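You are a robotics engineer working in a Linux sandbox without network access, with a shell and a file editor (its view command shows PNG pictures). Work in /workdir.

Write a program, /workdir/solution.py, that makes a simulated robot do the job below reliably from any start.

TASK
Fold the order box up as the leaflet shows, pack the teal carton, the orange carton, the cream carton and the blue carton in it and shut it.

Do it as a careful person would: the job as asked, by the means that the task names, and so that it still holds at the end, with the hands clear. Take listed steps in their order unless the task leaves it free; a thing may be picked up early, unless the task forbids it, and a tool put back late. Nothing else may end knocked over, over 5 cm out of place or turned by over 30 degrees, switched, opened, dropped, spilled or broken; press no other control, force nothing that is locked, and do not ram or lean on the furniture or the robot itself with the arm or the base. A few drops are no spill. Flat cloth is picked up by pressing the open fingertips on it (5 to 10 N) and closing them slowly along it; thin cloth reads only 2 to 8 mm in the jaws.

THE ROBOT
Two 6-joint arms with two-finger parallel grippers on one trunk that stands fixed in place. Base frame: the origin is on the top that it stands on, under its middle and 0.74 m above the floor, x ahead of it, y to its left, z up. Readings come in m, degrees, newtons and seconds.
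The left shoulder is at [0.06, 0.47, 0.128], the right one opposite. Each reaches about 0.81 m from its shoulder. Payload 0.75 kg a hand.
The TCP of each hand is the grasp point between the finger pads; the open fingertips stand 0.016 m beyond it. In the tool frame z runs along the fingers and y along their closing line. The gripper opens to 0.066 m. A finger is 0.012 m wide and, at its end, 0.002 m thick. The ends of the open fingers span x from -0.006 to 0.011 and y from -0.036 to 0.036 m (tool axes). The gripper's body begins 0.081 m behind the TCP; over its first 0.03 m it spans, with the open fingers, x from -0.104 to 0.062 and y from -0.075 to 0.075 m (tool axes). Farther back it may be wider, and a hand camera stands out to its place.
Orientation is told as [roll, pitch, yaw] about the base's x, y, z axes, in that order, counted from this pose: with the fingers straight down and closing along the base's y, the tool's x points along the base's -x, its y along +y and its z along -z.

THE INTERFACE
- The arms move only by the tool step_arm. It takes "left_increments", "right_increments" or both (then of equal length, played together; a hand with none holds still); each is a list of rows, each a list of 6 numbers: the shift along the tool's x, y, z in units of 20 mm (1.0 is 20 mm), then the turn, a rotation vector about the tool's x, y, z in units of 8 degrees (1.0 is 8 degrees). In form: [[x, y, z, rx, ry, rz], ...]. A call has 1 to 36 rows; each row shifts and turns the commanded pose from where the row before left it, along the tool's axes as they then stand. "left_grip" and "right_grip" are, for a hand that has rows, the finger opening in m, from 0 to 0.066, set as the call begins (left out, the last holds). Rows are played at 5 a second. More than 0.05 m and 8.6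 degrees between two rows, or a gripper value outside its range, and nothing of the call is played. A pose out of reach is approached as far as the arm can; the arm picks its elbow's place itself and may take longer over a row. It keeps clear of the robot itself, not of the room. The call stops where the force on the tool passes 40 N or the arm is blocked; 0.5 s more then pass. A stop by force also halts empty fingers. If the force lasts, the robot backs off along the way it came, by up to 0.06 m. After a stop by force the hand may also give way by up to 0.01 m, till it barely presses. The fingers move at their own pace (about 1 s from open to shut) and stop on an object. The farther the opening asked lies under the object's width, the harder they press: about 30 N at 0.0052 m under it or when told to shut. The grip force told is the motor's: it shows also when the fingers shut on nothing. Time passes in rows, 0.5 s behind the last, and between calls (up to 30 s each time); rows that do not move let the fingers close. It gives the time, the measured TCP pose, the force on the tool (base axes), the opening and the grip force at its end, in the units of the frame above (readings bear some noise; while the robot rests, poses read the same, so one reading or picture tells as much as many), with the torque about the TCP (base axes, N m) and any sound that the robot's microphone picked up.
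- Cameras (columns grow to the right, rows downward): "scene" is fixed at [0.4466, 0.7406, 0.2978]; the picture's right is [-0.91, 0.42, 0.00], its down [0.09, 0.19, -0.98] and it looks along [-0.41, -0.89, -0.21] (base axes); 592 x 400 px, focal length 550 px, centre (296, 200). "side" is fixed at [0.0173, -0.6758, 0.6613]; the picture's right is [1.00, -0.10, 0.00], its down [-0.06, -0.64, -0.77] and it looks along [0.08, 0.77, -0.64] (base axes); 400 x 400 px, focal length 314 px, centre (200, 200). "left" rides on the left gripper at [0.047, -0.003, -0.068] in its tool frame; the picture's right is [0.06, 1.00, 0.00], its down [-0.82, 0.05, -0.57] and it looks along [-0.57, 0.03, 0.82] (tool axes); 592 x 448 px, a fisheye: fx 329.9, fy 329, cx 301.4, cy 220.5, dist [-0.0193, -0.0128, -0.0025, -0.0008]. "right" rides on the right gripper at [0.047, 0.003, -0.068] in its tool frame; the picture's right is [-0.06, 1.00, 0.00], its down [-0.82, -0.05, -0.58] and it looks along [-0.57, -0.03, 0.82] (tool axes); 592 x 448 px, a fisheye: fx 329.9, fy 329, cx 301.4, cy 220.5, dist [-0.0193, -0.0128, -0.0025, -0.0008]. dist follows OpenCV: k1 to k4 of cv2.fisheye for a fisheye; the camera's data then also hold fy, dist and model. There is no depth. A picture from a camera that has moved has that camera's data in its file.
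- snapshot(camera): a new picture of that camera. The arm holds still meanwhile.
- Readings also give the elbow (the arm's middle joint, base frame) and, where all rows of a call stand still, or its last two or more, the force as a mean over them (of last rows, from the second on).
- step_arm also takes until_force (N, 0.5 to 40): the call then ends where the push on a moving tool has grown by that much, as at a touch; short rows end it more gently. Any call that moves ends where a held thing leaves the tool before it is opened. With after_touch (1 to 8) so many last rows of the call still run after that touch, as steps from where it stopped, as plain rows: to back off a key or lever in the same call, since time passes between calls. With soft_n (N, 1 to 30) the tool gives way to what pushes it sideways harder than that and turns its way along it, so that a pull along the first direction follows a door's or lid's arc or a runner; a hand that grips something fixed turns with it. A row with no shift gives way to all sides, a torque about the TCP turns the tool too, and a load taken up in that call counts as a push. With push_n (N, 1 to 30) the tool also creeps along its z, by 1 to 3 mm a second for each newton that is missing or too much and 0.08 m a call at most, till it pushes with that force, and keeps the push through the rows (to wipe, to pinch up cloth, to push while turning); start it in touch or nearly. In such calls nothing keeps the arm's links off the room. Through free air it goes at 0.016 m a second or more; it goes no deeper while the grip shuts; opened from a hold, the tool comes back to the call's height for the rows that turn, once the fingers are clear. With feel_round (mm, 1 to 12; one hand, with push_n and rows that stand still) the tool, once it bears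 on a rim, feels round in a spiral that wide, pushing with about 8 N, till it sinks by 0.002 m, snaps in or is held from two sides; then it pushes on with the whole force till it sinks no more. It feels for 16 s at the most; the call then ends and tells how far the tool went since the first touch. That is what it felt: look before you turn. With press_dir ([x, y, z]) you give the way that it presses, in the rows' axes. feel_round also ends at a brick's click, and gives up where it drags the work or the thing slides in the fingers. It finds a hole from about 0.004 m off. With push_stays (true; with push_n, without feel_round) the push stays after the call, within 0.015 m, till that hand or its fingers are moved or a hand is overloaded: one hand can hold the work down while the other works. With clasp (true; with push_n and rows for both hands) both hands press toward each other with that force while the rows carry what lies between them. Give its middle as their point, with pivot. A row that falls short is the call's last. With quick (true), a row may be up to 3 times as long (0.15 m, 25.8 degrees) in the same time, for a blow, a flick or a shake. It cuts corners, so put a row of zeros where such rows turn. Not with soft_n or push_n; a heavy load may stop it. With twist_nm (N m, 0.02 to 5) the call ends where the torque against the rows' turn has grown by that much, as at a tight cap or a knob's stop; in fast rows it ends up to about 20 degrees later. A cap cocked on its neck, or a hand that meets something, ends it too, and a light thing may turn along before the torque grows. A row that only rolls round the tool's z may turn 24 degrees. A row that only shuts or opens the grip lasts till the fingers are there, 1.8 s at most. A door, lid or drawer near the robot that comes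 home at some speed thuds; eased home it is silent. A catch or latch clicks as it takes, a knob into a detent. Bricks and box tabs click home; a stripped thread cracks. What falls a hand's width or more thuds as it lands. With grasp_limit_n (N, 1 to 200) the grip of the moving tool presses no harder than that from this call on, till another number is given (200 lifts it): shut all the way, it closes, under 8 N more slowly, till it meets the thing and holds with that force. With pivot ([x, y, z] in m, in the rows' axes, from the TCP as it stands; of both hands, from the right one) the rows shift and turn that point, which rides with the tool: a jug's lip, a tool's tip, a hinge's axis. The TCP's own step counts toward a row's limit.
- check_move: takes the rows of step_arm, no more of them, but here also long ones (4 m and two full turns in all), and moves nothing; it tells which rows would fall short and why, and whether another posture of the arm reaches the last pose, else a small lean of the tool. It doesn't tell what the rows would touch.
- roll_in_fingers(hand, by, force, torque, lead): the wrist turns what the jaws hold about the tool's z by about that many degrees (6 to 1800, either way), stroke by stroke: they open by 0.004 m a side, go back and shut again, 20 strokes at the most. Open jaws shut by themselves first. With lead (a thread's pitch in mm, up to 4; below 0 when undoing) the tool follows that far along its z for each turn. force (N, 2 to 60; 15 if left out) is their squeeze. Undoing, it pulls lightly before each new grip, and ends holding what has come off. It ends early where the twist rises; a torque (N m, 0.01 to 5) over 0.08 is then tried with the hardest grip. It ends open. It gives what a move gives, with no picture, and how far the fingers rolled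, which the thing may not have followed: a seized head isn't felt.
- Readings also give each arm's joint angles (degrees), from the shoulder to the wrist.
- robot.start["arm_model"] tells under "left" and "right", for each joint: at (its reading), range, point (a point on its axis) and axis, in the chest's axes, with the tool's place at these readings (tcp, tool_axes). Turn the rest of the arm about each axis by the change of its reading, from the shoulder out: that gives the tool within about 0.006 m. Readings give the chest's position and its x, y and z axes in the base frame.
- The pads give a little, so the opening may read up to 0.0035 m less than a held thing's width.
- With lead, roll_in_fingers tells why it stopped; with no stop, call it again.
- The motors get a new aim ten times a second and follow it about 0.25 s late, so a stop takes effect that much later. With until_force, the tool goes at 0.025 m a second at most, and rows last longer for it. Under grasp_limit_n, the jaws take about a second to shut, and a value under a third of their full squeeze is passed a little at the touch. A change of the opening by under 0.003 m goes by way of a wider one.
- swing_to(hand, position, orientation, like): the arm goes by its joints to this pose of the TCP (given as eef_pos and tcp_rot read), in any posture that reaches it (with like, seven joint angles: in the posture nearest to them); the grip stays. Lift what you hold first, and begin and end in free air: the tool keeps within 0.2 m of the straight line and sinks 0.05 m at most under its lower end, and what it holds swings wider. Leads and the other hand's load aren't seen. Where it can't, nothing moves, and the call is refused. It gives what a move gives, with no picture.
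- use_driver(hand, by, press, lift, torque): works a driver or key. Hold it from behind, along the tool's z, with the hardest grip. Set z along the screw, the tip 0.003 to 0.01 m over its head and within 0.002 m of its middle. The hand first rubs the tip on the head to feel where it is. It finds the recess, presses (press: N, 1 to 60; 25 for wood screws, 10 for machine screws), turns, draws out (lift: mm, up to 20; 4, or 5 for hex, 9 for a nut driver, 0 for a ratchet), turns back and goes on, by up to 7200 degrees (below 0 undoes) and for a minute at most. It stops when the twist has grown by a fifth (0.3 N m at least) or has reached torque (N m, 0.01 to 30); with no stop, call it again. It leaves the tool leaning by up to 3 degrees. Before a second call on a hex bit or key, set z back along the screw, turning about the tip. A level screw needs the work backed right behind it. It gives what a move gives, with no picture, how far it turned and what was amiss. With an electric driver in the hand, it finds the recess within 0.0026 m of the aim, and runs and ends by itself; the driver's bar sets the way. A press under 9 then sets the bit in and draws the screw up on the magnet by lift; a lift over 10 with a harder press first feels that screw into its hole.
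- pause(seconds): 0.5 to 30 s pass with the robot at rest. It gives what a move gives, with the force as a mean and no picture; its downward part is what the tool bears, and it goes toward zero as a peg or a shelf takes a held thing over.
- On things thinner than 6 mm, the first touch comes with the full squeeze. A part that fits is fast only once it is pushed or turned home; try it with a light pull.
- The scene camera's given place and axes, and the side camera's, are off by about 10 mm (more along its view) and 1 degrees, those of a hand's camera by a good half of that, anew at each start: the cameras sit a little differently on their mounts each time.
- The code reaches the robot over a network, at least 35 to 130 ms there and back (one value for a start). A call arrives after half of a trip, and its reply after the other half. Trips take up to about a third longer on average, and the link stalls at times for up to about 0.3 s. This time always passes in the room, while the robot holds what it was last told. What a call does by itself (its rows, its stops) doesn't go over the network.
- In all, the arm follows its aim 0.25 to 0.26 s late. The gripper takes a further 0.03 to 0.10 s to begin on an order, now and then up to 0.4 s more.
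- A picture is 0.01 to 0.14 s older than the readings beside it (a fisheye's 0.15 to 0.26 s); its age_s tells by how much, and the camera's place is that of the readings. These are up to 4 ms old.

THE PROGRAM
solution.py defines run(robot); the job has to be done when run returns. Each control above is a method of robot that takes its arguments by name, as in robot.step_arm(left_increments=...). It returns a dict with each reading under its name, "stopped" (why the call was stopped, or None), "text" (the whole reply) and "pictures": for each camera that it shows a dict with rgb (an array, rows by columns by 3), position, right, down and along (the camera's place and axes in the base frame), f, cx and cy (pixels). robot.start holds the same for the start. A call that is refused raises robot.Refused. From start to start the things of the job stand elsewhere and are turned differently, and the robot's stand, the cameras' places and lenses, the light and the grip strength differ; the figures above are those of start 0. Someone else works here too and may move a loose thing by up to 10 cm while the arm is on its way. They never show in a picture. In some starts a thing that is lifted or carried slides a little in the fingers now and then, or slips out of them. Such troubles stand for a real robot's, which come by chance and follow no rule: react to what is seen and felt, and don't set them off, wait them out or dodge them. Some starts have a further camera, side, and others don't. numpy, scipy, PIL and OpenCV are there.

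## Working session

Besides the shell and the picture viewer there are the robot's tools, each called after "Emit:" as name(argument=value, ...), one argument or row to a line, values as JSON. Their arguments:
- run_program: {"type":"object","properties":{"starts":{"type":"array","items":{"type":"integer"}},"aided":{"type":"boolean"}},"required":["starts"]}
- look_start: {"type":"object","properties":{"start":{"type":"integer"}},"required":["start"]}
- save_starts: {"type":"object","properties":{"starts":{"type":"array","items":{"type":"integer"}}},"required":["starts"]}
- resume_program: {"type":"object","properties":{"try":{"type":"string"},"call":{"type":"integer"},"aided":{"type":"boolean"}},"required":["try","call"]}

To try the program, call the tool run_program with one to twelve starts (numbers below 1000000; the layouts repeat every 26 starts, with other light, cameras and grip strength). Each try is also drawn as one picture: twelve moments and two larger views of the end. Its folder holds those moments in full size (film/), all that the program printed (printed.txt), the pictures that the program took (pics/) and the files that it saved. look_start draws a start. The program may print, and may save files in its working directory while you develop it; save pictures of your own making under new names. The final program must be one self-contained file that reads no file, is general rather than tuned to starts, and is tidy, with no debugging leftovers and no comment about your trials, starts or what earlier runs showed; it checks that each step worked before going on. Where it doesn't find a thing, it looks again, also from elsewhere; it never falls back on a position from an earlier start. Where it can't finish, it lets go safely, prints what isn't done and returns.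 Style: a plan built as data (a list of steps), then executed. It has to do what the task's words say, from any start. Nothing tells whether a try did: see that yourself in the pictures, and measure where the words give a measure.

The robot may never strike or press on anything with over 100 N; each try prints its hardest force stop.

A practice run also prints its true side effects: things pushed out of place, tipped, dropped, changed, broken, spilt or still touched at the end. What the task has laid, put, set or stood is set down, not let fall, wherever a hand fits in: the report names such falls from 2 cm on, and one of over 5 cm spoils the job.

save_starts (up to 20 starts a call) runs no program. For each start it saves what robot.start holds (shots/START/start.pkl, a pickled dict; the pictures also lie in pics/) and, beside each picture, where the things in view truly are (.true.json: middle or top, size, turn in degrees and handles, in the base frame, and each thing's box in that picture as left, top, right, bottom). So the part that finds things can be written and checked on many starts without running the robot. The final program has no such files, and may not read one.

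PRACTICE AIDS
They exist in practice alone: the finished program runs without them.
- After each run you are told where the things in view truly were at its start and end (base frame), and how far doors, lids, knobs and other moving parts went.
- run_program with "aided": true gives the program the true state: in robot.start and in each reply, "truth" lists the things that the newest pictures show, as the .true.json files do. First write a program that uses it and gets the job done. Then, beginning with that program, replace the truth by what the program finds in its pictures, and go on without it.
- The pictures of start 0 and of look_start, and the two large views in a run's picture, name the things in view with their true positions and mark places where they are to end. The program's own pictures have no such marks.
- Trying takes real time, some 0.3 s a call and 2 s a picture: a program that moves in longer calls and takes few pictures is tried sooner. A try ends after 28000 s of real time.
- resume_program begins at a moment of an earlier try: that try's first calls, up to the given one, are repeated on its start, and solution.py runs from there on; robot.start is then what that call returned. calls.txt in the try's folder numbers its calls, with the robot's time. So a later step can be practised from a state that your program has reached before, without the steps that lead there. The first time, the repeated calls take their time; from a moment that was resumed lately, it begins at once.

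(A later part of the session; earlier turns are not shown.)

View /workdir/tmp/a.png

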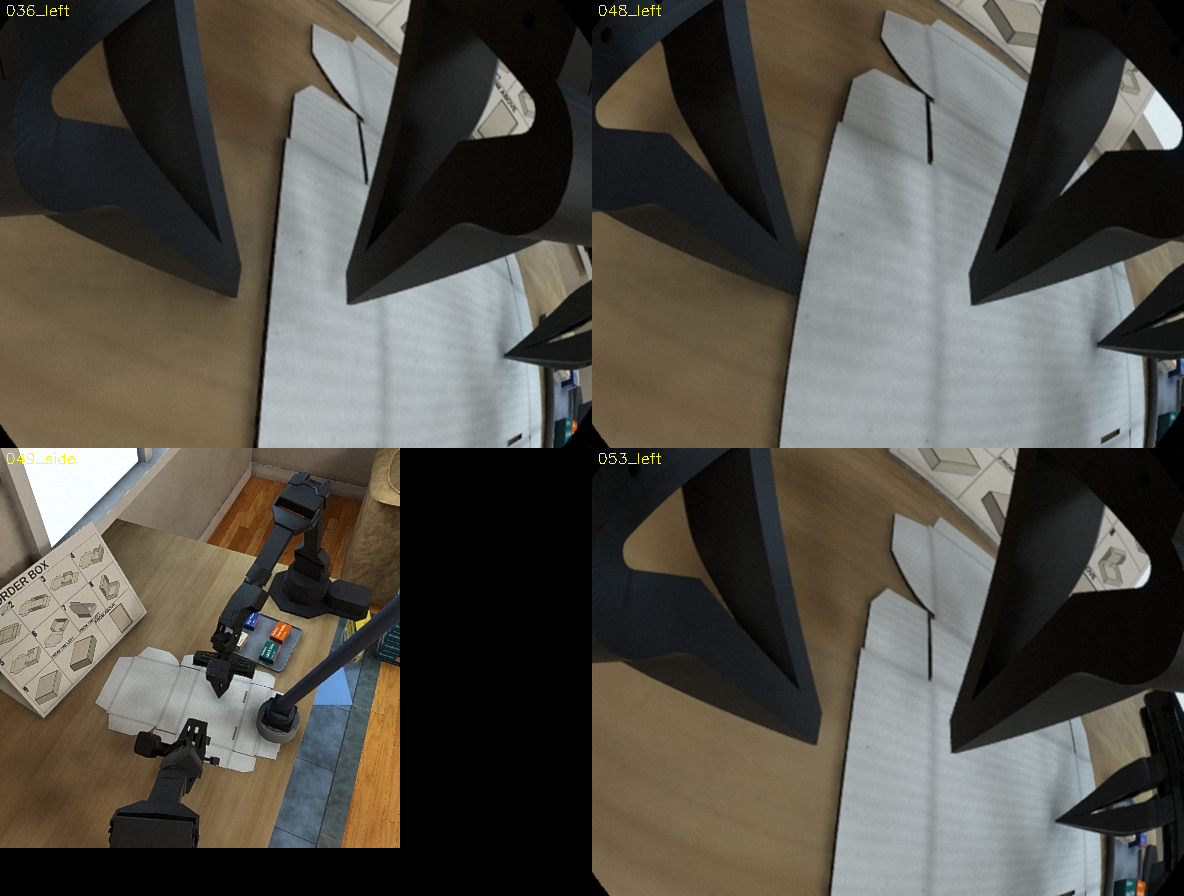

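```bash
cd /workdir; ls dev runs; cat solution.py
```

```text
dev:
__pycache__
cam0.py
devlib.py
kin.py
lib0.py
mont.py
p1_base.py
p2_arm.py
p3_box.py
p4_vision.py
plot.py
survey0.py

runs:
003_start2
004_start2
005_start2
006_start0
006_start2
007_start2
008_start2
import sys; sys.path.insert(0,'/workdir/dev')
import devlib; from devlib import *
exec(open('/workdir/dev/survey0.py').read())
def run(robot):
    rig=Rig(Spy(robot));box=survey(rig);dump(rig,box)
    L,R=rig.arms['left'],rig.arms['right']
    def P(u,v,z,hd,ln=0,sp=0,f=0,off=(0,0,0)): return box@Pose([u,v,z],hand_rot(hd,ln,sp),(0,0,-f))@Pose(-np.array(off,float)) if not f else (box@Pose([u,v,z],hand_rot(hd,ln,sp))@Pose(-np.array(off,float))).pressing(f)
    def go(tag,paths,**k): rig.move(paths,**k);report(rig,tag,box)
    W=.03;off=(0,W/2,0)   # spin 90: tool +y is the rear (lower) finger?
    print(hand_rot(0,35,90))
    sp=90 if hand_rot(0,35,90)[2,1]<0 else -90
    go('above',{R:[P(.03,0,.03,180,25)],L:[P(-.152,0,.03,0,35,sp,off=off)]},grip={R:0,L:W})
    for z in(.012,.008,.005,.003,.001):
        go(f'z{z}',{R:[P(.03,0,z+.005,180,25)],L:[P(-.152,0,z,0,35,sp,off=off)]},pace=.004)
    go('press',{R:[P(.03,0,.005,180,25,f=10)],L:[P(-.152,0,0.0,0,35,sp,off=off)]},pace=.004)
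    rig.picture('left')
    for u,z in((-.148,0),(-.145,0),(-.142,0),(-.139,0.001),(-.136,.004),(-.13,.01),(-.12,.02),(-.11,.025),(-.1,.028)):
        go(f'u{u}',{L:[P(u,0,z,0,35,sp,off=off)]},pace=.003)
    rig.picture('left');rig.picture('side');report(rig,'',box)
    go('back',{L:[P(-.16,0,.04,0,35,sp,off=off)]},pace=.01)
    rig.take(rig.robot.pause(seconds=10));report(rig,'',box);rig.picture('left');dump(rig,box)
```

```bash
cd /workdir/dev; cat p1_base.py p2_arm.py
```

```text
import numpy as np
import cv2
from scipy.ndimage import gaussian_filter, map_coordinates
from scipy.optimize import least_squares
from scipy.spatial.transform import Rotation

HANDS = ("left", "right")
DOWN = np.diag([-1.0, 1.0, -1.0])
UP = np.array([0.0, 0.0, 1.0])
TIP = np.array([0.0038, 0.0, 0.016])  # middle of the fingertips, in the tool frame
OPEN = 0.066


class Trouble(Exception):
    """A step that cannot be finished."""


# ---------------------------------------------------------------- geometry

def turn(axis, angle):
    """Rotation matrix about a unit axis; the angle is in radians."""
    x, y, z = axis
    c, s = np.cos(angle), np.sin(angle)
    d = 1 - c
    return np.array([[c + x * x * d, x * y * d - z * s, x * z * d + y * s],
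                     [x * y * d + z * s, c + y * y * d, y * z * d - x * s],
                     [x * z * d - y * s, y * z * d + x * s, c + z * z * d]])


def rot_x(degrees):
    return turn((1, 0, 0), np.radians(degrees))


def rot_y(degrees):
    return turn((0, 1, 0), np.radians(degrees))


def rot_z(degrees):
    return turn((0, 0, 1), np.radians(degrees))


def exp_rot(vector):
    angle = np.sqrt(vector @ vector)
    return turn(vector / angle, angle) if angle > 1e-12 else np.eye(3)


def log_rot(matrix):
    skew = np.array([matrix[2, 1] - matrix[1, 2], matrix[0, 2] - matrix[2, 0], matrix[1, 0] - matrix[0, 1]]) / 2
    sine, cosine = np.sqrt(skew @ skew), (np.trace(matrix) - 1) / 2
    if cosine < -0.9:
        return Rotation.from_matrix(matrix).as_rotvec()
    return skew * (np.arctan2(sine, cosine) / sine if sine > 1e-12 else 1.0)


def nearest_rotation(matrix):
    u, _, v = np.linalg.svd(matrix)
    return u @ v


def wrap(degrees, period=360.0):
    return (degrees + period / 2) % period - period / 2


def hand_rot(heading, lean=0.0, spin=0.0):
    """Tool axes: the fingers lean from straight down toward the heading, then spin about themselves."""
    return rot_z(heading) @ rot_y(-lean) @ DOWN @ rot_z(spin)


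class Pose:
    """A place p with axes R; as the aim of a hand, also the force that the hand is to exert there."""

    def __init__(self, p, R=np.eye(3), push=(0, 0, 0)):
        self.p, self.R, self.push = np.asarray(p, float), R, np.asarray(push, float)

    def __matmul__(self, other):
        if isinstance(other, Pose):
            return Pose(self.p + self.R @ other.p, self.R @ other.R, self.R @ other.push)
        return np.asarray(other, float) @ self.R.T + self.p

    def inv(self):
        return Pose(-self.R.T @ self.p, self.R.T)

    def shifted(self, by):
        return Pose(self.p + by, self.R, self.push)

    def pressing(self, newtons):
        return Pose(self.p, self.R, -newtons * UP)

    def toward(self, other, part):
        return Pose(self.p + (other.p - self.p) * part, self.R @ exp_rot(log_rot(self.R.T @ other.R) * part),
                    self.push + (other.push - self.push) * part)

    def gap(self, other):
        """Distance in m and angle in degrees."""
        return np.linalg.norm(other.p - self.p), np.degrees(np.linalg.norm(log_rot(self.R.T @ other.R)))

    @property
    def yaw(self):
        return np.degrees(np.arctan2(self.R[1, 0], self.R[0, 0]))


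def on_table(x, y, yaw):
    return Pose([x, y, 0.0], rot_z(yaw))


# ---------------------------------------------------------------- arms

JOINTS = [0, 1, 3, 4, 5, 6]  # the third reading is no joint


class Arm:
    """One arm: its chain of joints, where it truly is for given readings, and how it trails its command."""

    def __init__(self, name, start):
        model, chest = start["arm_model"][name], np.array(start["chest position"])
        self.name = name
        self.at = np.radians(np.array(model["at"])[JOINTS])
        self.points = np.array(model["point"])[JOINTS] + chest
        self.axes = np.array(model["axis"])[JOINTS]
        self.axes /= np.linalg.norm(self.axes, axis=1)[:, None]
        self.limits = np.radians(np.array(model["range"])[JOINTS]) + np.radians([2.5, -2.5])
        self.rest = Pose(np.array(model["tcp"]) + chest, nearest_rotation(np.array(model["tool_axes"]).T))
        side = 1 if name == "left" else -1
        self.nominal_mount = Pose([0.047, -0.003 * side, -0.068], rot_z(90 - 3.4 * side) @ rot_x(-35.1))
        self.errors = np.zeros(len(ERROR_SPREAD))
        self.trailing = []
        self.friction, self.bias = FRICTION.copy(), np.zeros(6)
        self.way = np.zeros(6)
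        self.read(start)
        self.resync()

    def chain(self, q):
        """Tool pose, joint axes and joint points for joint angles q."""
        R, t, axes, points = np.eye(3), np.zeros(3), np.empty((6, 3)), np.empty((6, 3))
        for i in range(6):
            axes[i], points[i] = R @ self.axes[i], R @ self.points[i] + t
            R = R @ turn(self.axes[i], q[i] - self.at[i])
            t = points[i] - R @ self.points[i]
        return Pose(t, R) @ self.rest, axes, points

    def weight_torque(self, q):
        """Rough torque of the arm's own weight about each joint."""
        tool, axes, points = self.chain(q)
        masses = [(1.0, (points[1] + points[2]) / 2, 1), (0.8, (points[2] + points[4]) / 2, 3),
                  (0.9, (points[4] + tool.p) / 2 - 0.01 * tool.R[:, 0], 5)]
        torque = np.zeros(6)
        for mass, centre, last in masses:
            lever = centre - points[:last + 1]
            torque[:last + 1] += 9.8 * mass * (lever[:, 0] * axes[:last + 1, 1] - lever[:, 1] * axes[:last + 1, 0])
        return torque

    def deviation(self, torque, way, errors):
        """How far the true joint angles lie from their readings: offset, flex and play."""
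        loaded = np.tanh(torque / PLAY_TORQUE)
        return errors[:6] + errors[12:18] * torque + errors[18:24] * (loaded - way * (1 - loaded ** 2))

    def mount(self, errors=None):
        errors = self.errors if errors is None else errors
        return Pose(self.nominal_mount.p + errors[6:9], exp_rot(errors[9:12]) @ self.nominal_mount.R)

    def true_tool(self, q, way):
        return self.chain(q + self.deviation(self.weight_torque(q), way, self.errors))[0]

    def solve(self, tool, q):
        """Joint angles near q that put the chain's tool at a pose, and what is left over."""
        q = q.copy()
        for _ in range(40):
            now, axes, points = self.chain(q)
            miss = np.r_[tool.p - now.p, 0.2 * log_rot(tool.R @ now.R.T)]
            if np.abs(miss).max() < 2e-6:
                break
            jac = np.vstack([np.cross(axes, now.p - points).T, 0.2 * axes.T])
            step = np.linalg.solve(jac.T @ jac + 1e-6 * np.eye(6), jac.T @ miss)
            q += step * min(1.0, 0.3 / np.abs(step).max())
        return q, np.linalg.norm(miss)

    def joints_for(self, tip, q, way):
        """Readings at which the fingertips truly stand at a pose."""
        off = self.deviation(self.weight_torque(q), way, self.errors)
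        true, miss = self.solve(tip @ Pose(-TIP), q + off)
        q = true - self.deviation(self.weight_torque(true), way, self.errors)
        if miss > 1e-3 or np.any(q < self.limits[:, 0]) or np.any(q > self.limits[:, 1]):
            raise Trouble(f"the {self.name} arm does not reach {np.round(tip.p, 3)} (joints {np.degrees(q).round()})")
        return q

    def read(self, reply):
        name = self.name
        self.reading = Pose(reply[name + "_eef_pos"],
                            Rotation.from_euler("xyz", reply[name + "_tcp_rot"], degrees=True).as_matrix() @ DOWN)
        self.angles = reply[name + "_joint angles"]
        q = np.radians(np.array(self.angles)[JOINTS])
        self.q = (q + self.solve(self.reading, q)[0]) / 2
        self.force = np.array(reply[name + "_wrist_force"])
        self.width = reply[name + "_grip_width"]
        self.squeeze = reply[name + "_grasp_force"]

    def resync(self):
        """Takes the measured pose as the commanded one."""
        self.command, self.q_command, self.q_goal = self.reading, self.q.copy(), self.q.copy()
        self.goal = self.tip

    @property
    def tip(self):
        return self.true_tool(self.q, self.way) @ Pose(TIP)

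    @property
    def camera(self):
        return self.true_tool(self.q, self.way) @ self.mount()

    def commands_for(self, tips):
        """Joint commands that lead the fingertips through poses, ahead by the friction and the sag."""
        q, way, anchor, plan = self.q_goal, self.way, self.q_goal, []
        for tip in tips:
            q = self.joints_for(tip, q, way)
            moved = np.abs(q - anchor) > np.radians(0.12)
            way, anchor = np.where(moved, np.sign(q - anchor), way), np.where(moved, q, anchor)
            _, axes, points = self.chain(q)
            effort = (np.cross(axes, tip.p - points) @ tip.push) / STIFFNESS
            plan.append((tip, q, way, q + self.friction * way - SAG * self.weight_torque(q) + self.bias + effort))
        return plan

    def learn_trailing(self):
        """Refits friction and bias from how far the arm came to rest behind its command in free air."""
        self.trailing.append((self.way.copy(), self.q_command - self.q + SAG * self.weight_torque(self.q)))
        way, behind = (np.array(column) for column in zip(*self.trailing))
        for i in range(6):
            rows = np.vstack([np.c_[way[:, i], np.ones(len(way))], np.diag([2.0, 1.0])])
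            self.friction[i], self.bias[i] = np.linalg.lstsq(rows, np.r_[behind[:, i], 2 * FRICTION[i], 0], rcond=None)[0]


FRICTION = np.radians([0.33, 0.48, 0.5, 0.15, 0.15, 0.3])
SAG = np.radians([0.0, 0.08, 0.11, 0.3, 0.0, 0.0])  # per N m
STIFFNESS = np.array([250.0, 250.0, 240.0, 80.0, 80.0, 40.0])  # N m per radian
PLAY_TORQUE = np.array([0.3, 0.3, 0.3, 0.08, 0.1, 0.03])
ERROR_SPREAD = np.r_[np.radians([1.0, 1.0, 1.0, 2.0, 2.0, 2.0]), [0.005] * 3, np.radians([0.7] * 3),
                     np.radians([0.01, 0.08, 0.15, 0.6, 0.5, 0.1]), np.radians([0.2, 0.05, 0.05, 0.3, 0.3, 0.3])]


class Rig:
    """Both arms, moved through true fingertip poses."""

    def __init__(self, robot):
        self.robot = robot
        self.arms = {name: Arm(name, robot.start) for name in HANDS}

    def take(self, reply):
        for arm in self.arms.values():
            arm.read(reply)
        return reply

    def move(self, paths, grip=None, pace=0.02, swing=6.0, wait=0, **options):
        """Leads each arm in paths through its list of poses, in step; returns False if the move was stopped."""
        tips = {arm: [] for arm in paths}
        last = {arm: arm.goal for arm in paths}
        for i in range(max(len(path) for path in paths.values())):
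            aims = {arm: path[min(i, len(path) - 1)] for arm, path in paths.items()}
            gaps = np.array([last[arm].gap(aims[arm]) for arm in paths])
            count = max(1, int(np.ceil((gaps / [pace, swing]).max() - 1e-6)))
            for arm in paths:
                tips[arm] += [last[arm].toward(aims[arm], k / count) for k in range(1, count + 1)]
            last = aims
        plans = {arm: arm.commands_for(tips[arm] + [last[arm]] * wait) for arm in paths}
        for first in range(0, len(next(iter(plans.values()))), 36):
            if not self.play({arm: plan[first:first + 36] for arm, plan in plans.items()}, grip or {}, options):
                return False
        return True

    def play(self, plans, grip, options):
        call = dict(options)
        for arm, plan in plans.items():
            rows = []
            for arm.goal, arm.q_goal, arm.way, arm.q_command in plan:
                aim = arm.chain(arm.q_command)[0]
                step = arm.command.inv() @ aim
                rows.append([float(x) for x in np.r_[step.p / 0.02, np.degrees(log_rot(step.R)) / 8]])
                arm.command = aim
            call[arm.name + "_increments"] = rows
            if arm in grip:
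                call[arm.name + "_grip"] = float(grip[arm])
        reply = self.take(self.robot.step_arm(**call))
        if reply["stopped"] or "out of reach" in reply["text"]:
            for arm in plans:
                arm.resync()
            return False
        return True

    def sync(self, arm):
        """Makes the commanded pose a known one. The arm has to be in free air."""
        aim = arm.chain(arm.q - SAG * arm.weight_torque(arm.q))[0]
        angles = Rotation.from_matrix(aim.R @ DOWN).as_euler("xyz", degrees=True)
        self.take(self.robot.swing_to(hand=arm.name, position=aim.p.tolist(), orientation=angles.tolist(), like=list(arm.angles)))
        arm.resync()
        arm.command = aim

    def picture(self, camera):
        return self.robot.snapshot(camera=camera)["pictures"][camera]
```

```bash
cd /workdir/dev; cat p3_box.py devlib.py survey0.py mont.py
```

```text
# ---------------------------------------------------------------- the box
# Box frame: the origin lies under the middle of the floor, u (x) runs to the box's right, v (y) toward its lid.

CARD = 0.003
HALF_WIDTH, HALF_DEPTH, WALL = 0.0965, 0.0715, 0.048


def mirrored(half):
    return half + [(-u, v) for u, v in half[::-1]]


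def make_panels():
    """name: (parent, point on the crease, axis that folds it up, outline counter-clockwise), lying flat, in m."""
    panels = {
        "floor": (None, (0, 0), (1, 0), mirrored([(96.5, -71.5), (96.5, 71.5)])),
        "front": ("floor", (0, -71.5), (-1, 0), mirrored([(97, -119.6), (97, -71.5)])),
        "top": ("front", (0, -119.6), (-1, 0), mirrored([(94.3, -126.6), (94.3, -119.6)])),
        "inner": ("top", (0, -126.6), (-1, 0), mirrored(
            [(37, -172.6), (38, -175.8), (69, -175.8), (70, -172.6), (90.8, -172.6), (94, -126.6)])),
        "back": ("floor", (0, 71.5), (1, 0), mirrored([(96.5, 71.5), (96.5, 119.6)])),
        "lid": ("back", (0, 119.6), (1, 0), mirrored([(92.2, 119.6), (92.2, 252.7)])),
        "flap": ("lid", (0, 252.7), (1, 0), mirrored([(86.8, 252.7), (75.5, 292.3)])),
    }
    right = {
        "side": ("floor", (96.5, 0), (0, -1), [(96.5, -68.3), (144.5, -68.3), (144.5, 68.3), (96.5, 68.3)]),
        "front ear": ("side", (0, -68.3), (-1, 0),
                      [(99.8, -128.4), (132.5, -128.4), (142.6, -108.3), (142.6, -68.3), (99.8, -68.3)]),
        "back ear": ("side", (0, 68.3), (1, 0),
                     [(99.6, 68.3), (142.6, 68.3), (142.6, 104), (132.4, 123.8), (99.6, 123.8)]),
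        "wing": ("lid", (92.2, 0), (0, -1),
                 [(92.2, 126), (100, 127.5), (108, 133), (120, 146), (132, 169.5), (132, 230), (92.2, 245.8)]),
    }
    for name, (parent, point, axis, outline) in right.items():
        for side, sign in (("right ", 1), ("left ", -1)):
            panels[side + name] = (side + parent if parent == "side" else parent, (point[0] * sign, point[1]),
                                   (axis[0], axis[1] * sign), [(u * sign, v) for u, v in outline[::sign]])
    return {name: (parent, np.r_[np.array(point) / 1000, CARD / 2], np.r_[axis, 0.0], np.array(outline) / 1000)
            for name, (parent, point, axis, outline) in panels.items()}


PANELS = make_panels()
SLOTS = [np.array([(a, -67), (a, -62.7), (b, -62.7), (b, -67)]) / 1000 for a, b in ((35.8, 71.5), (-71.5, -35.8))]


def panel_poses(angles):
    """Where each panel's flat outline goes when the creases stand at these angles (degrees; 0 if left out)."""
    poses = {}
    for name, (parent, point, axis, _) in PANELS.items():
        R = turn(axis, np.radians(angles.get(name, 0.0)))
        poses[name] = (poses[parent] if parent else Pose([0, 0, 0])) @ Pose(point - R @ point, R)
    return poses


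def cut_edges():
    """Points along the cut edges: panel number, place on the flat sheet, outward normal."""
    rows = []
    for number, (name, (parent, point, axis, outline)) in enumerate(PANELS.items()):
        creases = [(point, axis)] * bool(parent) + [(p, a) for up, p, a, _ in PANELS.values() if up == name]
        for ring in [outline] + (SLOTS if name == "floor" else []):
            for a, b in zip(ring, np.roll(ring, -1, axis=0)):
                length = np.linalg.norm(b - a)
                along = (b - a) / length
                if any(abs((a - p[:2]) @ [x[1], -x[0]]) + abs((b - p[:2]) @ [x[1], -x[0]]) < 1e-4 for p, x in creases):
                    continue
                rows += [(number, *(a + along * t), along[1], -along[0]) for t in np.arange(0.003, length - 0.002, 0.003)]
    rows = np.array(rows)
    return rows[:, 0].astype(int), rows[:, 1:3], rows[:, 3:5]


EDGE_PANEL, EDGE_PLACE, EDGE_NORMAL = cut_edges()

import glob,pickle,time,sys,os
for _f in sorted(glob.glob('/workdir/dev/p[0-9]*_*.py')): exec(compile(open(_f).read(),_f,'exec'))
np.set_printoptions(precision=2,suppress=True,linewidth=200)
class Spy:
    """wraps robot: counts calls, keeps truth"""
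    def __init__(s,robot,n=0):
        s.robot=robot;s.start=robot.start;s.Refused=robot.Refused;s.n=n;s.truth={};s.take(robot.start);s.last=robot.start
    def take(s,r):
        s.fresh=set()
        for t in r.get('truth') or []: n=t['name'].replace('order box ','');s.truth[n]=t;s.fresh.add(n)
    def __getattr__(s,name):
        def f(**k):
            r=getattr(s.robot,name)(**k);s.n+=1
            if name!='check_move': s.take(r)
            if name not in('snapshot','check_move'): s.last=r
            x=[l for l in r['text'].split('\n') if not l.startswith(('left_','right_','t:','chest','left joints','right joints','stops so far','taken'))]
            if x and name!='check_move': print('  !!',s.n,x)
            return r
        return f
    def box(s):
        t=s.truth['order box'];return on_table(t['centre'][0],t['centre'][1],t['yaw'])
    def ang(s):
        t=s.truth.get('order box')
        if not t: return ''
        return f"box {t['centre']} {t['yaw']} t{t['tilt']} "+' '.join(''.join(w[0] for w in n.split())+f"={t['now']:.0f}"+('' if n in s.fresh else '?') for n,t in s.truth.items() if abs(t.get('now',0))>.7)
def report(rig,tag,box=None):
    o=[]
    for a in rig.arms.values():
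        B=(box or Pose([0,0,0])).inv()
        o.append(f"{a.name[0]} at{np.round((B@a.tip.p)*1e3).astype(int)} e{np.round(B.R@(a.tip.p-a.goal.p)*1e3,1)} F{np.round(B.R@a.force).astype(int)} w{a.width*1e3:.1f}")
    print(rig.robot.n,tag,' | '.join(o),rig.robot.ang())
def dump(rig,extra=None):
    pickle.dump(({n:a.__dict__ for n,a in rig.arms.items()},extra,rig.robot.truth),open(f'state{rig.robot.n}.pkl','wb'));print('STATE',rig.robot.n)
def load(robot,run,n):
    d,extra,truth=pickle.load(open(glob.glob(f'/workdir/runs/{run}*/state{n}.pkl')[0],'rb'))
    rig=Rig.__new__(Rig);rig.robot=Spy(robot,n);rig.robot.truth={**truth,**rig.robot.truth};rig.arms={}
    for k,v in d.items(): a=Arm.__new__(Arm);a.__dict__.update(v);rig.arms[k]=a
    return rig,extra
def survey(rig):
    L,R=rig.arms['left'],rig.arms['right'];arms=[L,R]
    t=time.process_time()
    for a in arms: rig.sync(a)
    rig.move({L:[Pose([.2,.25,.22],hand_rot(-90))],R:[Pose([.2,-.25,.22],hand_rot(90))]},pace=.03)
    views=[View(rig.picture(a.name),a) for a in arms]
    for a in arms:a.learn_trailing()
    box=find_blank(views);print('blank',box.p*1e3,box.yaw,rig.robot.ang(),time.process_time()-t)
    S=[];tips={a:[] for a in arms}
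    def add(v):
        f=fit_flat(v,box);tp=fingertips_in_camera(v)
        if tp is not None: tips[v.arm].append(tp)
        if f: S.append((v,0,*f))
        else: print('no fit',getattr(v,'share',0))
    for v in views: add(v)
    cal=lambda:calibrate(arms,S,{a:np.median(tips[a],0) for a in arms if tips[a]},[box])
    (box,),res=cal()
    for (u,v,z,hd,ln,sp) in [(.15,.05,.1,0,0,0),(.17,.03,.06,0,30,0),(.16,.04,.1,0,30,70),(.15,0,.1,0,0,-50),(.16,.08,.1,0,30,-70),(.15,.1,.12,0,-10,40)]:
        P={}
        for a in arms:
            s=np.sign((box.inv()@a.points[0])[0]);P[a]=[box@Pose([s*u,v,z],hand_rot(90+90*s+hd*s,ln,sp*s))]
        rig.move(P,pace=.03);report(rig,'cal',box)
        for a in arms: a.learn_trailing();add(View(rig.picture(a.name),a))
    (box,),res=cal()
    print('blank',box.p*1e3,box.yaw,np.abs(res).max(1),np.array([s[0].share for s in S]),time.process_time()-t)
    for a in arms: print(np.degrees(a.errors[:6]),a.errors[6:9]*1e3,np.degrees(a.errors[9:]),'\n fr',np.degrees(a.friction),np.degrees(a.bias),np.std(tips[a],0)*1e3)
    return box
import sys,glob,cv2,numpy as np
# mont.py run cols sel...   sel: python slice over non-start pictures
run=glob.glob(f'/workdir/runs/{sys.argv[1]}*')[0];cols=int(sys.argv[2]);f=[x for x in sorted(glob.glob(run+'/pics/*.png'),key=lambda x:int(x.split('/')[-1].split('_')[0])) if '/000_' not in x]
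sel=sys.argv[3] if len(sys.argv)>3 else ':'
f=[f[int(i)] for i in sel.split(',')] if ':' not in sel else eval(f'f[{sel}]')
sc=float(sys.argv[4]) if len(sys.argv)>4 else 1
g=[]
for x in f:
    im=cv2.imread(x)
    if 'left' in x.split('/')[-1] or 'right' in x.split('/')[-1]: im=im[::-1,::-1]
    c=np.zeros((448,592,3),np.uint8);c[:im.shape[0],:im.shape[1]]=im;c=cv2.resize(c,None,fx=sc,fy=sc,interpolation=cv2.INTER_AREA if sc<1 else cv2.INTER_CUBIC);cv2.putText(c,x.split('/')[-1][:-4],(5,15),0,.5,(0,255,255));g.append(c)
while len(g)%cols: g.append(g[0]*0)
cv2.imwrite('/workdir/tmp/a.png',np.vstack([np.hstack(g[i:i+cols]) for i in range(0,len(g),cols)]));print(len(f))
```

```bash
cd /workdir/dev; cat p4_vision.py
```

```text
# ---------------------------------------------------------------- seeing

class View:
    """A picture of a hand camera, with the readings of its arm."""

    def __init__(self, picture, arm):
        self.arm, self.q, self.way, self.width = arm, arm.q.copy(), arm.way.copy(), arm.width
        self.torque = arm.weight_torque(self.q)
        self.rgb = np.asarray(picture["rgb"]).astype(np.float32)
        self.focal, self.centre = np.array([picture["f"], picture["fy"]]), np.array([picture["cx"], picture["cy"]])
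        self.dist = np.asarray(picture["dist"], float)
        self.grey = gaussian_filter(self.rgb.mean(axis=2), 0.6)
        self.white = float(np.percentile(self.rgb.min(axis=2), 92))
        dark = gaussian_filter(self.rgb.max(axis=2), 1.0) < max(45.0, 0.36 * self.white)
        dark = cv2.morphologyEx(dark.astype(np.uint8), cv2.MORPH_OPEN, np.ones((15, 15), np.uint8))
        self.blocked = cv2.dilate(dark, np.ones((11, 11), np.uint8))  # by the fingers or the lens's rim

    def camera(self, errors=None):
        arm = self.arm
        errors = arm.errors if errors is None else errors
        return arm.chain(self.q + arm.deviation(self.torque, self.way, errors))[0] @ arm.mount(errors)

    def pixels(self, points):
        """Pixels of points in the camera's frame."""
        off = np.hypot(points[..., 0], points[..., 1]) + 1e-12
        angle = np.arctan2(off, points[..., 2])
        square, k = np.minimum(angle, 1.2) ** 2, self.dist
        radius = angle * (1 + square * (k[0] + square * (k[1] + square * (k[2] + square * k[3]))))
        return self.centre + self.focal * points[..., :2] * (radius / off)[..., None]

    def rays(self, pixels):
        lens = np.array([[self.focal[0], 0, self.centre[0]], [0, self.focal[1], self.centre[1]], [0, 0, 1]])
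        flat = cv2.fisheye.undistortPoints(np.asarray(pixels, float).reshape(-1, 1, 2), lens, self.dist).reshape(-1, 2)
        return np.c_[flat, np.ones(len(flat))]

    @staticmethod
    def sample(image, pixels, outside=np.nan, order=1):
        return map_coordinates(image, [pixels[..., 1], pixels[..., 0]], order=order, cval=outside)

    def from_above(self, grid):
        """Colours seen at the places of a grid in the base frame, and where there is a free view."""
        pixels = self.pixels(self.camera().inv() @ grid).astype(np.float32)
        colours = cv2.remap(self.rgb, pixels[..., 0], pixels[..., 1], cv2.INTER_LINEAR)
        return colours, self.sample(self.blocked, pixels, outside=1, order=0) == 0


def finger_corners(view, side):
    """The two corners of one open fingertip (side -1: at the picture's left), in pixels."""
    light = gaussian_filter(view.rgb.max(axis=2), 0.7)
    roll = rot_z(3.4 if view.arm.name == "left" else -3.4)[:2, :2]
    shape = np.array([[60 * side, 26], [0, 0], [-4 * side, 29], [20 * side, 88]]) @ roll.T

    def along_edges(shape):
        rows = []
        for i in range(3):
            length = np.linalg.norm(shape[i + 1] - shape[i])
            way = (shape[i + 1] - shape[i]) / length
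            rows += [(*(shape[i] + way * t), -side * way[1], side * way[0], i) for t in np.arange(5, length - 4, 2.0)]
        rows = np.array(rows)
        return rows[:, :2], rows[:, 2:4], rows[:, 4]

    points, normals, _ = along_edges(shape)
    shifts = np.stack(np.meshgrid(np.arange(-60, 61, 2) + 301 + side * 118, np.arange(96, 230, 2)), -1).reshape(-1, 1, 2)
    outer, inner = (np.log(view.sample(light, shifts + points + k * normals, 0) + 15) for k in (3, -3))
    score = np.minimum(outer - inner, 0.6).mean(axis=1)
    if score.max() < 0.45:
        return None
    shape = shape + shifts[score.argmax(), 0]
    reach = np.arange(-6, 6.1, 0.25)
    for _ in range(2):
        points, normals, edge = along_edges(shape)
        profile = view.sample(light, points[:, None] + normals[:, None] * reach[:, None], 0)
        found = points + normals * reach[2:-2][(profile[:, 4:] - profile[:, :-4]).argmax(axis=1)][:, None]
        lines = [cv2.fitLine(found[edge == i].astype(np.float32), cv2.DIST_HUBER, 0.3, 0.01, 0.01).ravel() for i in range(3)]
        for i, (a, b) in enumerate(zip(lines, lines[1:]), 1):
            shape[i] = a[2:] + a[:2] * np.linalg.lstsq(np.array([a[:2], -b[:2]]).T, b[2:] - a[2:], rcond=None)[0][0]
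        for i, line in ((0, lines[0]), (3, lines[2])):
            shape[i] = line[2:] + line[:2] * ((shape[i] - line[2:]) @ line[:2])
    return shape[1:3]


def fingertips_in_camera(view):
    """The middle of the open fingertips in the camera's frame, or None."""
    corners = [finger_corners(view, side) for side in (-1, 1)]
    if corners[0] is None or corners[1] is None:
        return None
    across, middles = view.arm.nominal_mount.R[1] * view.width, []
    for a, b in zip(view.rays(corners[0]), view.rays(corners[1])):
        depth = np.linalg.lstsq(np.array([-a, b]).T, across, rcond=None)[0]
        middles.append((a * depth[0] + b * depth[1]) / 2)
    return np.mean(middles, axis=0) if abs(np.linalg.norm(middles[0] - middles[1]) - 0.0104) < 0.001 else None


def find_blank(views):
    """Rough pose of the flat blank: where its outline best covers what is white on the table."""
    cell = 0.004
    xs, ys = np.arange(-0.45, 0.75, cell), np.arange(-0.6, 0.6, cell)
    grid = np.stack([*np.meshgrid(xs, ys), np.full((len(ys), len(xs)), CARD)], -1)
    votes = np.zeros(grid.shape[:2], np.float32)
    for view in views:
        colours, free = view.from_above(grid)
        least = colours.min(axis=2)
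        near = np.linalg.norm(grid - view.camera().p, axis=2) < 0.7
        white = np.percentile(least[free & near], 93)
        votes += (free & near) * np.where((least > 0.68 * white) & (least > 0.75 * colours.max(axis=2)), 1, -1)
    votes, best, half = np.clip(votes, -1, 1).astype(np.float32), (-np.inf, None), 82
    for yaw in np.arange(-180, 180, 3.0):
        mask = np.zeros((2 * half + 1,) * 2, np.uint8)
        for *_, outline in PANELS.values():
            cv2.fillPoly(mask, [np.round((outline @ rot_z(yaw)[:2, :2].T / cell + half) * 8).astype(np.int32)], 1, shift=3)
        template = 2.0 * mask - cv2.dilate(mask, np.ones((13, 13), np.uint8))
        score = cv2.matchTemplate(votes, template.astype(np.float32), cv2.TM_CCORR) / np.abs(template).sum()
        row, column = np.unravel_index(score.argmax(), score.shape)
        if score.max() > best[0]:
            best = (score.max(), on_table(xs[column + half], ys[row + half], yaw))
    return best[1] if best[0] > 0.4 else None


def fit_flat(view, box, searches=(24, 14, 8, 4, 3)):
    """Pose of the camera in the frame of the flat blank and its information matrix; None if the edges do not fit."""
    points = np.c_[EDGE_PLACE, np.full(len(EDGE_PLACE), CARD)]
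    outward = np.c_[EDGE_NORMAL, np.zeros(len(points))]
    along = np.cross(UP, outward)
    camera = box.inv() @ view.camera()
    for search in searches:
        seen = camera.inv()
        pixels = view.pixels(seen @ points)
        normal = (view.pixels(seen @ (points + along * 1e-4)) - pixels)[:, ::-1] * [1, -1]
        normal *= np.sign(((view.pixels(seen @ (points + outward * 1e-4)) - pixels) * normal).sum(axis=1))[:, None]
        normal /= np.linalg.norm(normal, axis=1)[:, None] + 1e-12
        reach = np.arange(-search - 1, search + 1.1, 0.25)
        profile = view.sample(view.grey, pixels[:, None] + normal[:, None] * reach[:, None])
        drop = np.nan_to_num(profile[:, :-8] - profile[:, 8:])
        best = drop.argmax(axis=1)
        found = pixels + normal * reach[4:-4][best][:, None]
        free = view.sample(view.blocked, pixels, outside=1, order=0) == 0
        use = free & (view.sample(view.blocked, found, outside=1, order=0) == 0) & (drop.max(axis=1) > 0.08 * view.white)
        use &= (best > 0) & (best < drop.shape[1] - 1)
        if use.sum() < 60:
            return None

        def nudged(x):
            return Pose(camera.p + x[:3], exp_rot(x[3:]) @ camera.R)

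        def misses(x):
            return np.r_[((view.pixels(nudged(x).inv() @ points[use]) - found[use]) * normal[use]).sum(axis=1),
                         x * search * [20, 20, 20, 5, 5, 5]]

        fit = least_squares(misses, np.zeros(6), loss="cauchy", f_scale=search * 0.15, x_scale=0.01, max_nfev=15)
        camera = nudged(fit.x)
    view.share = (np.abs(fit.fun[:-6]) < 0.8).sum() / free.sum()
    return (camera, fit.jac.T @ fit.jac) if view.share > 0.55 else None


def calibrate(arms, sightings, tips, boxes):
    """Fits the arms' errors and the poses of the blank to sightings: (view, number of the pose, camera, information)."""
    count = len(ERROR_SPREAD)
    floor = np.diag(np.r_[[0.0005] * 3, np.radians([0.12] * 3)] ** 2)
    weights = [np.linalg.cholesky(np.linalg.inv(0.5 * np.linalg.inv(info) + floor)).T for *_, info in sightings]

    def unpack(x):
        errors = {arm: x[i * count:(i + 1) * count] * ERROR_SPREAD for i, arm in enumerate(arms)}
        moves = x[len(arms) * count:].reshape(-1, 3)
        return errors, [on_table(*(np.r_[box.p[:2], box.yaw] + move * [0.01, 0.01, 2])) for box, move in zip(boxes, moves)]

    def misses(x):
        errors, poses = unpack(x)
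        rows = [x[:len(arms) * count]]
        for (view, number, camera, _), weight in zip(sightings, weights):
            model = poses[number].inv() @ view.camera(errors[view.arm])
            rows.append(weight @ np.r_[model.p - camera.p, log_rot(model.R @ camera.R.T)])
        rows += [(arm.mount(errors[arm]) @ tips[arm] - TIP - [0, 0, 0.0003]) / 0.0004 for arm in arms if arm in tips]
        return np.concatenate(rows)

    first = np.r_[np.concatenate([arm.errors / ERROR_SPREAD for arm in arms]), np.zeros(3 * len(boxes))]
    fit = least_squares(misses, first, loss="soft_l1", f_scale=2.0, max_nfev=8, diff_step=None)
    errors, poses = unpack(fit.x)
    for arm in arms:
        arm.errors = errors[arm]
        arm.goal = arm.true_tool(arm.q_goal, arm.way) @ Pose(TIP)
    return poses, fit.fun[len(arms) * count:][:6 * len(sightings)].reshape(-1, 6)
```

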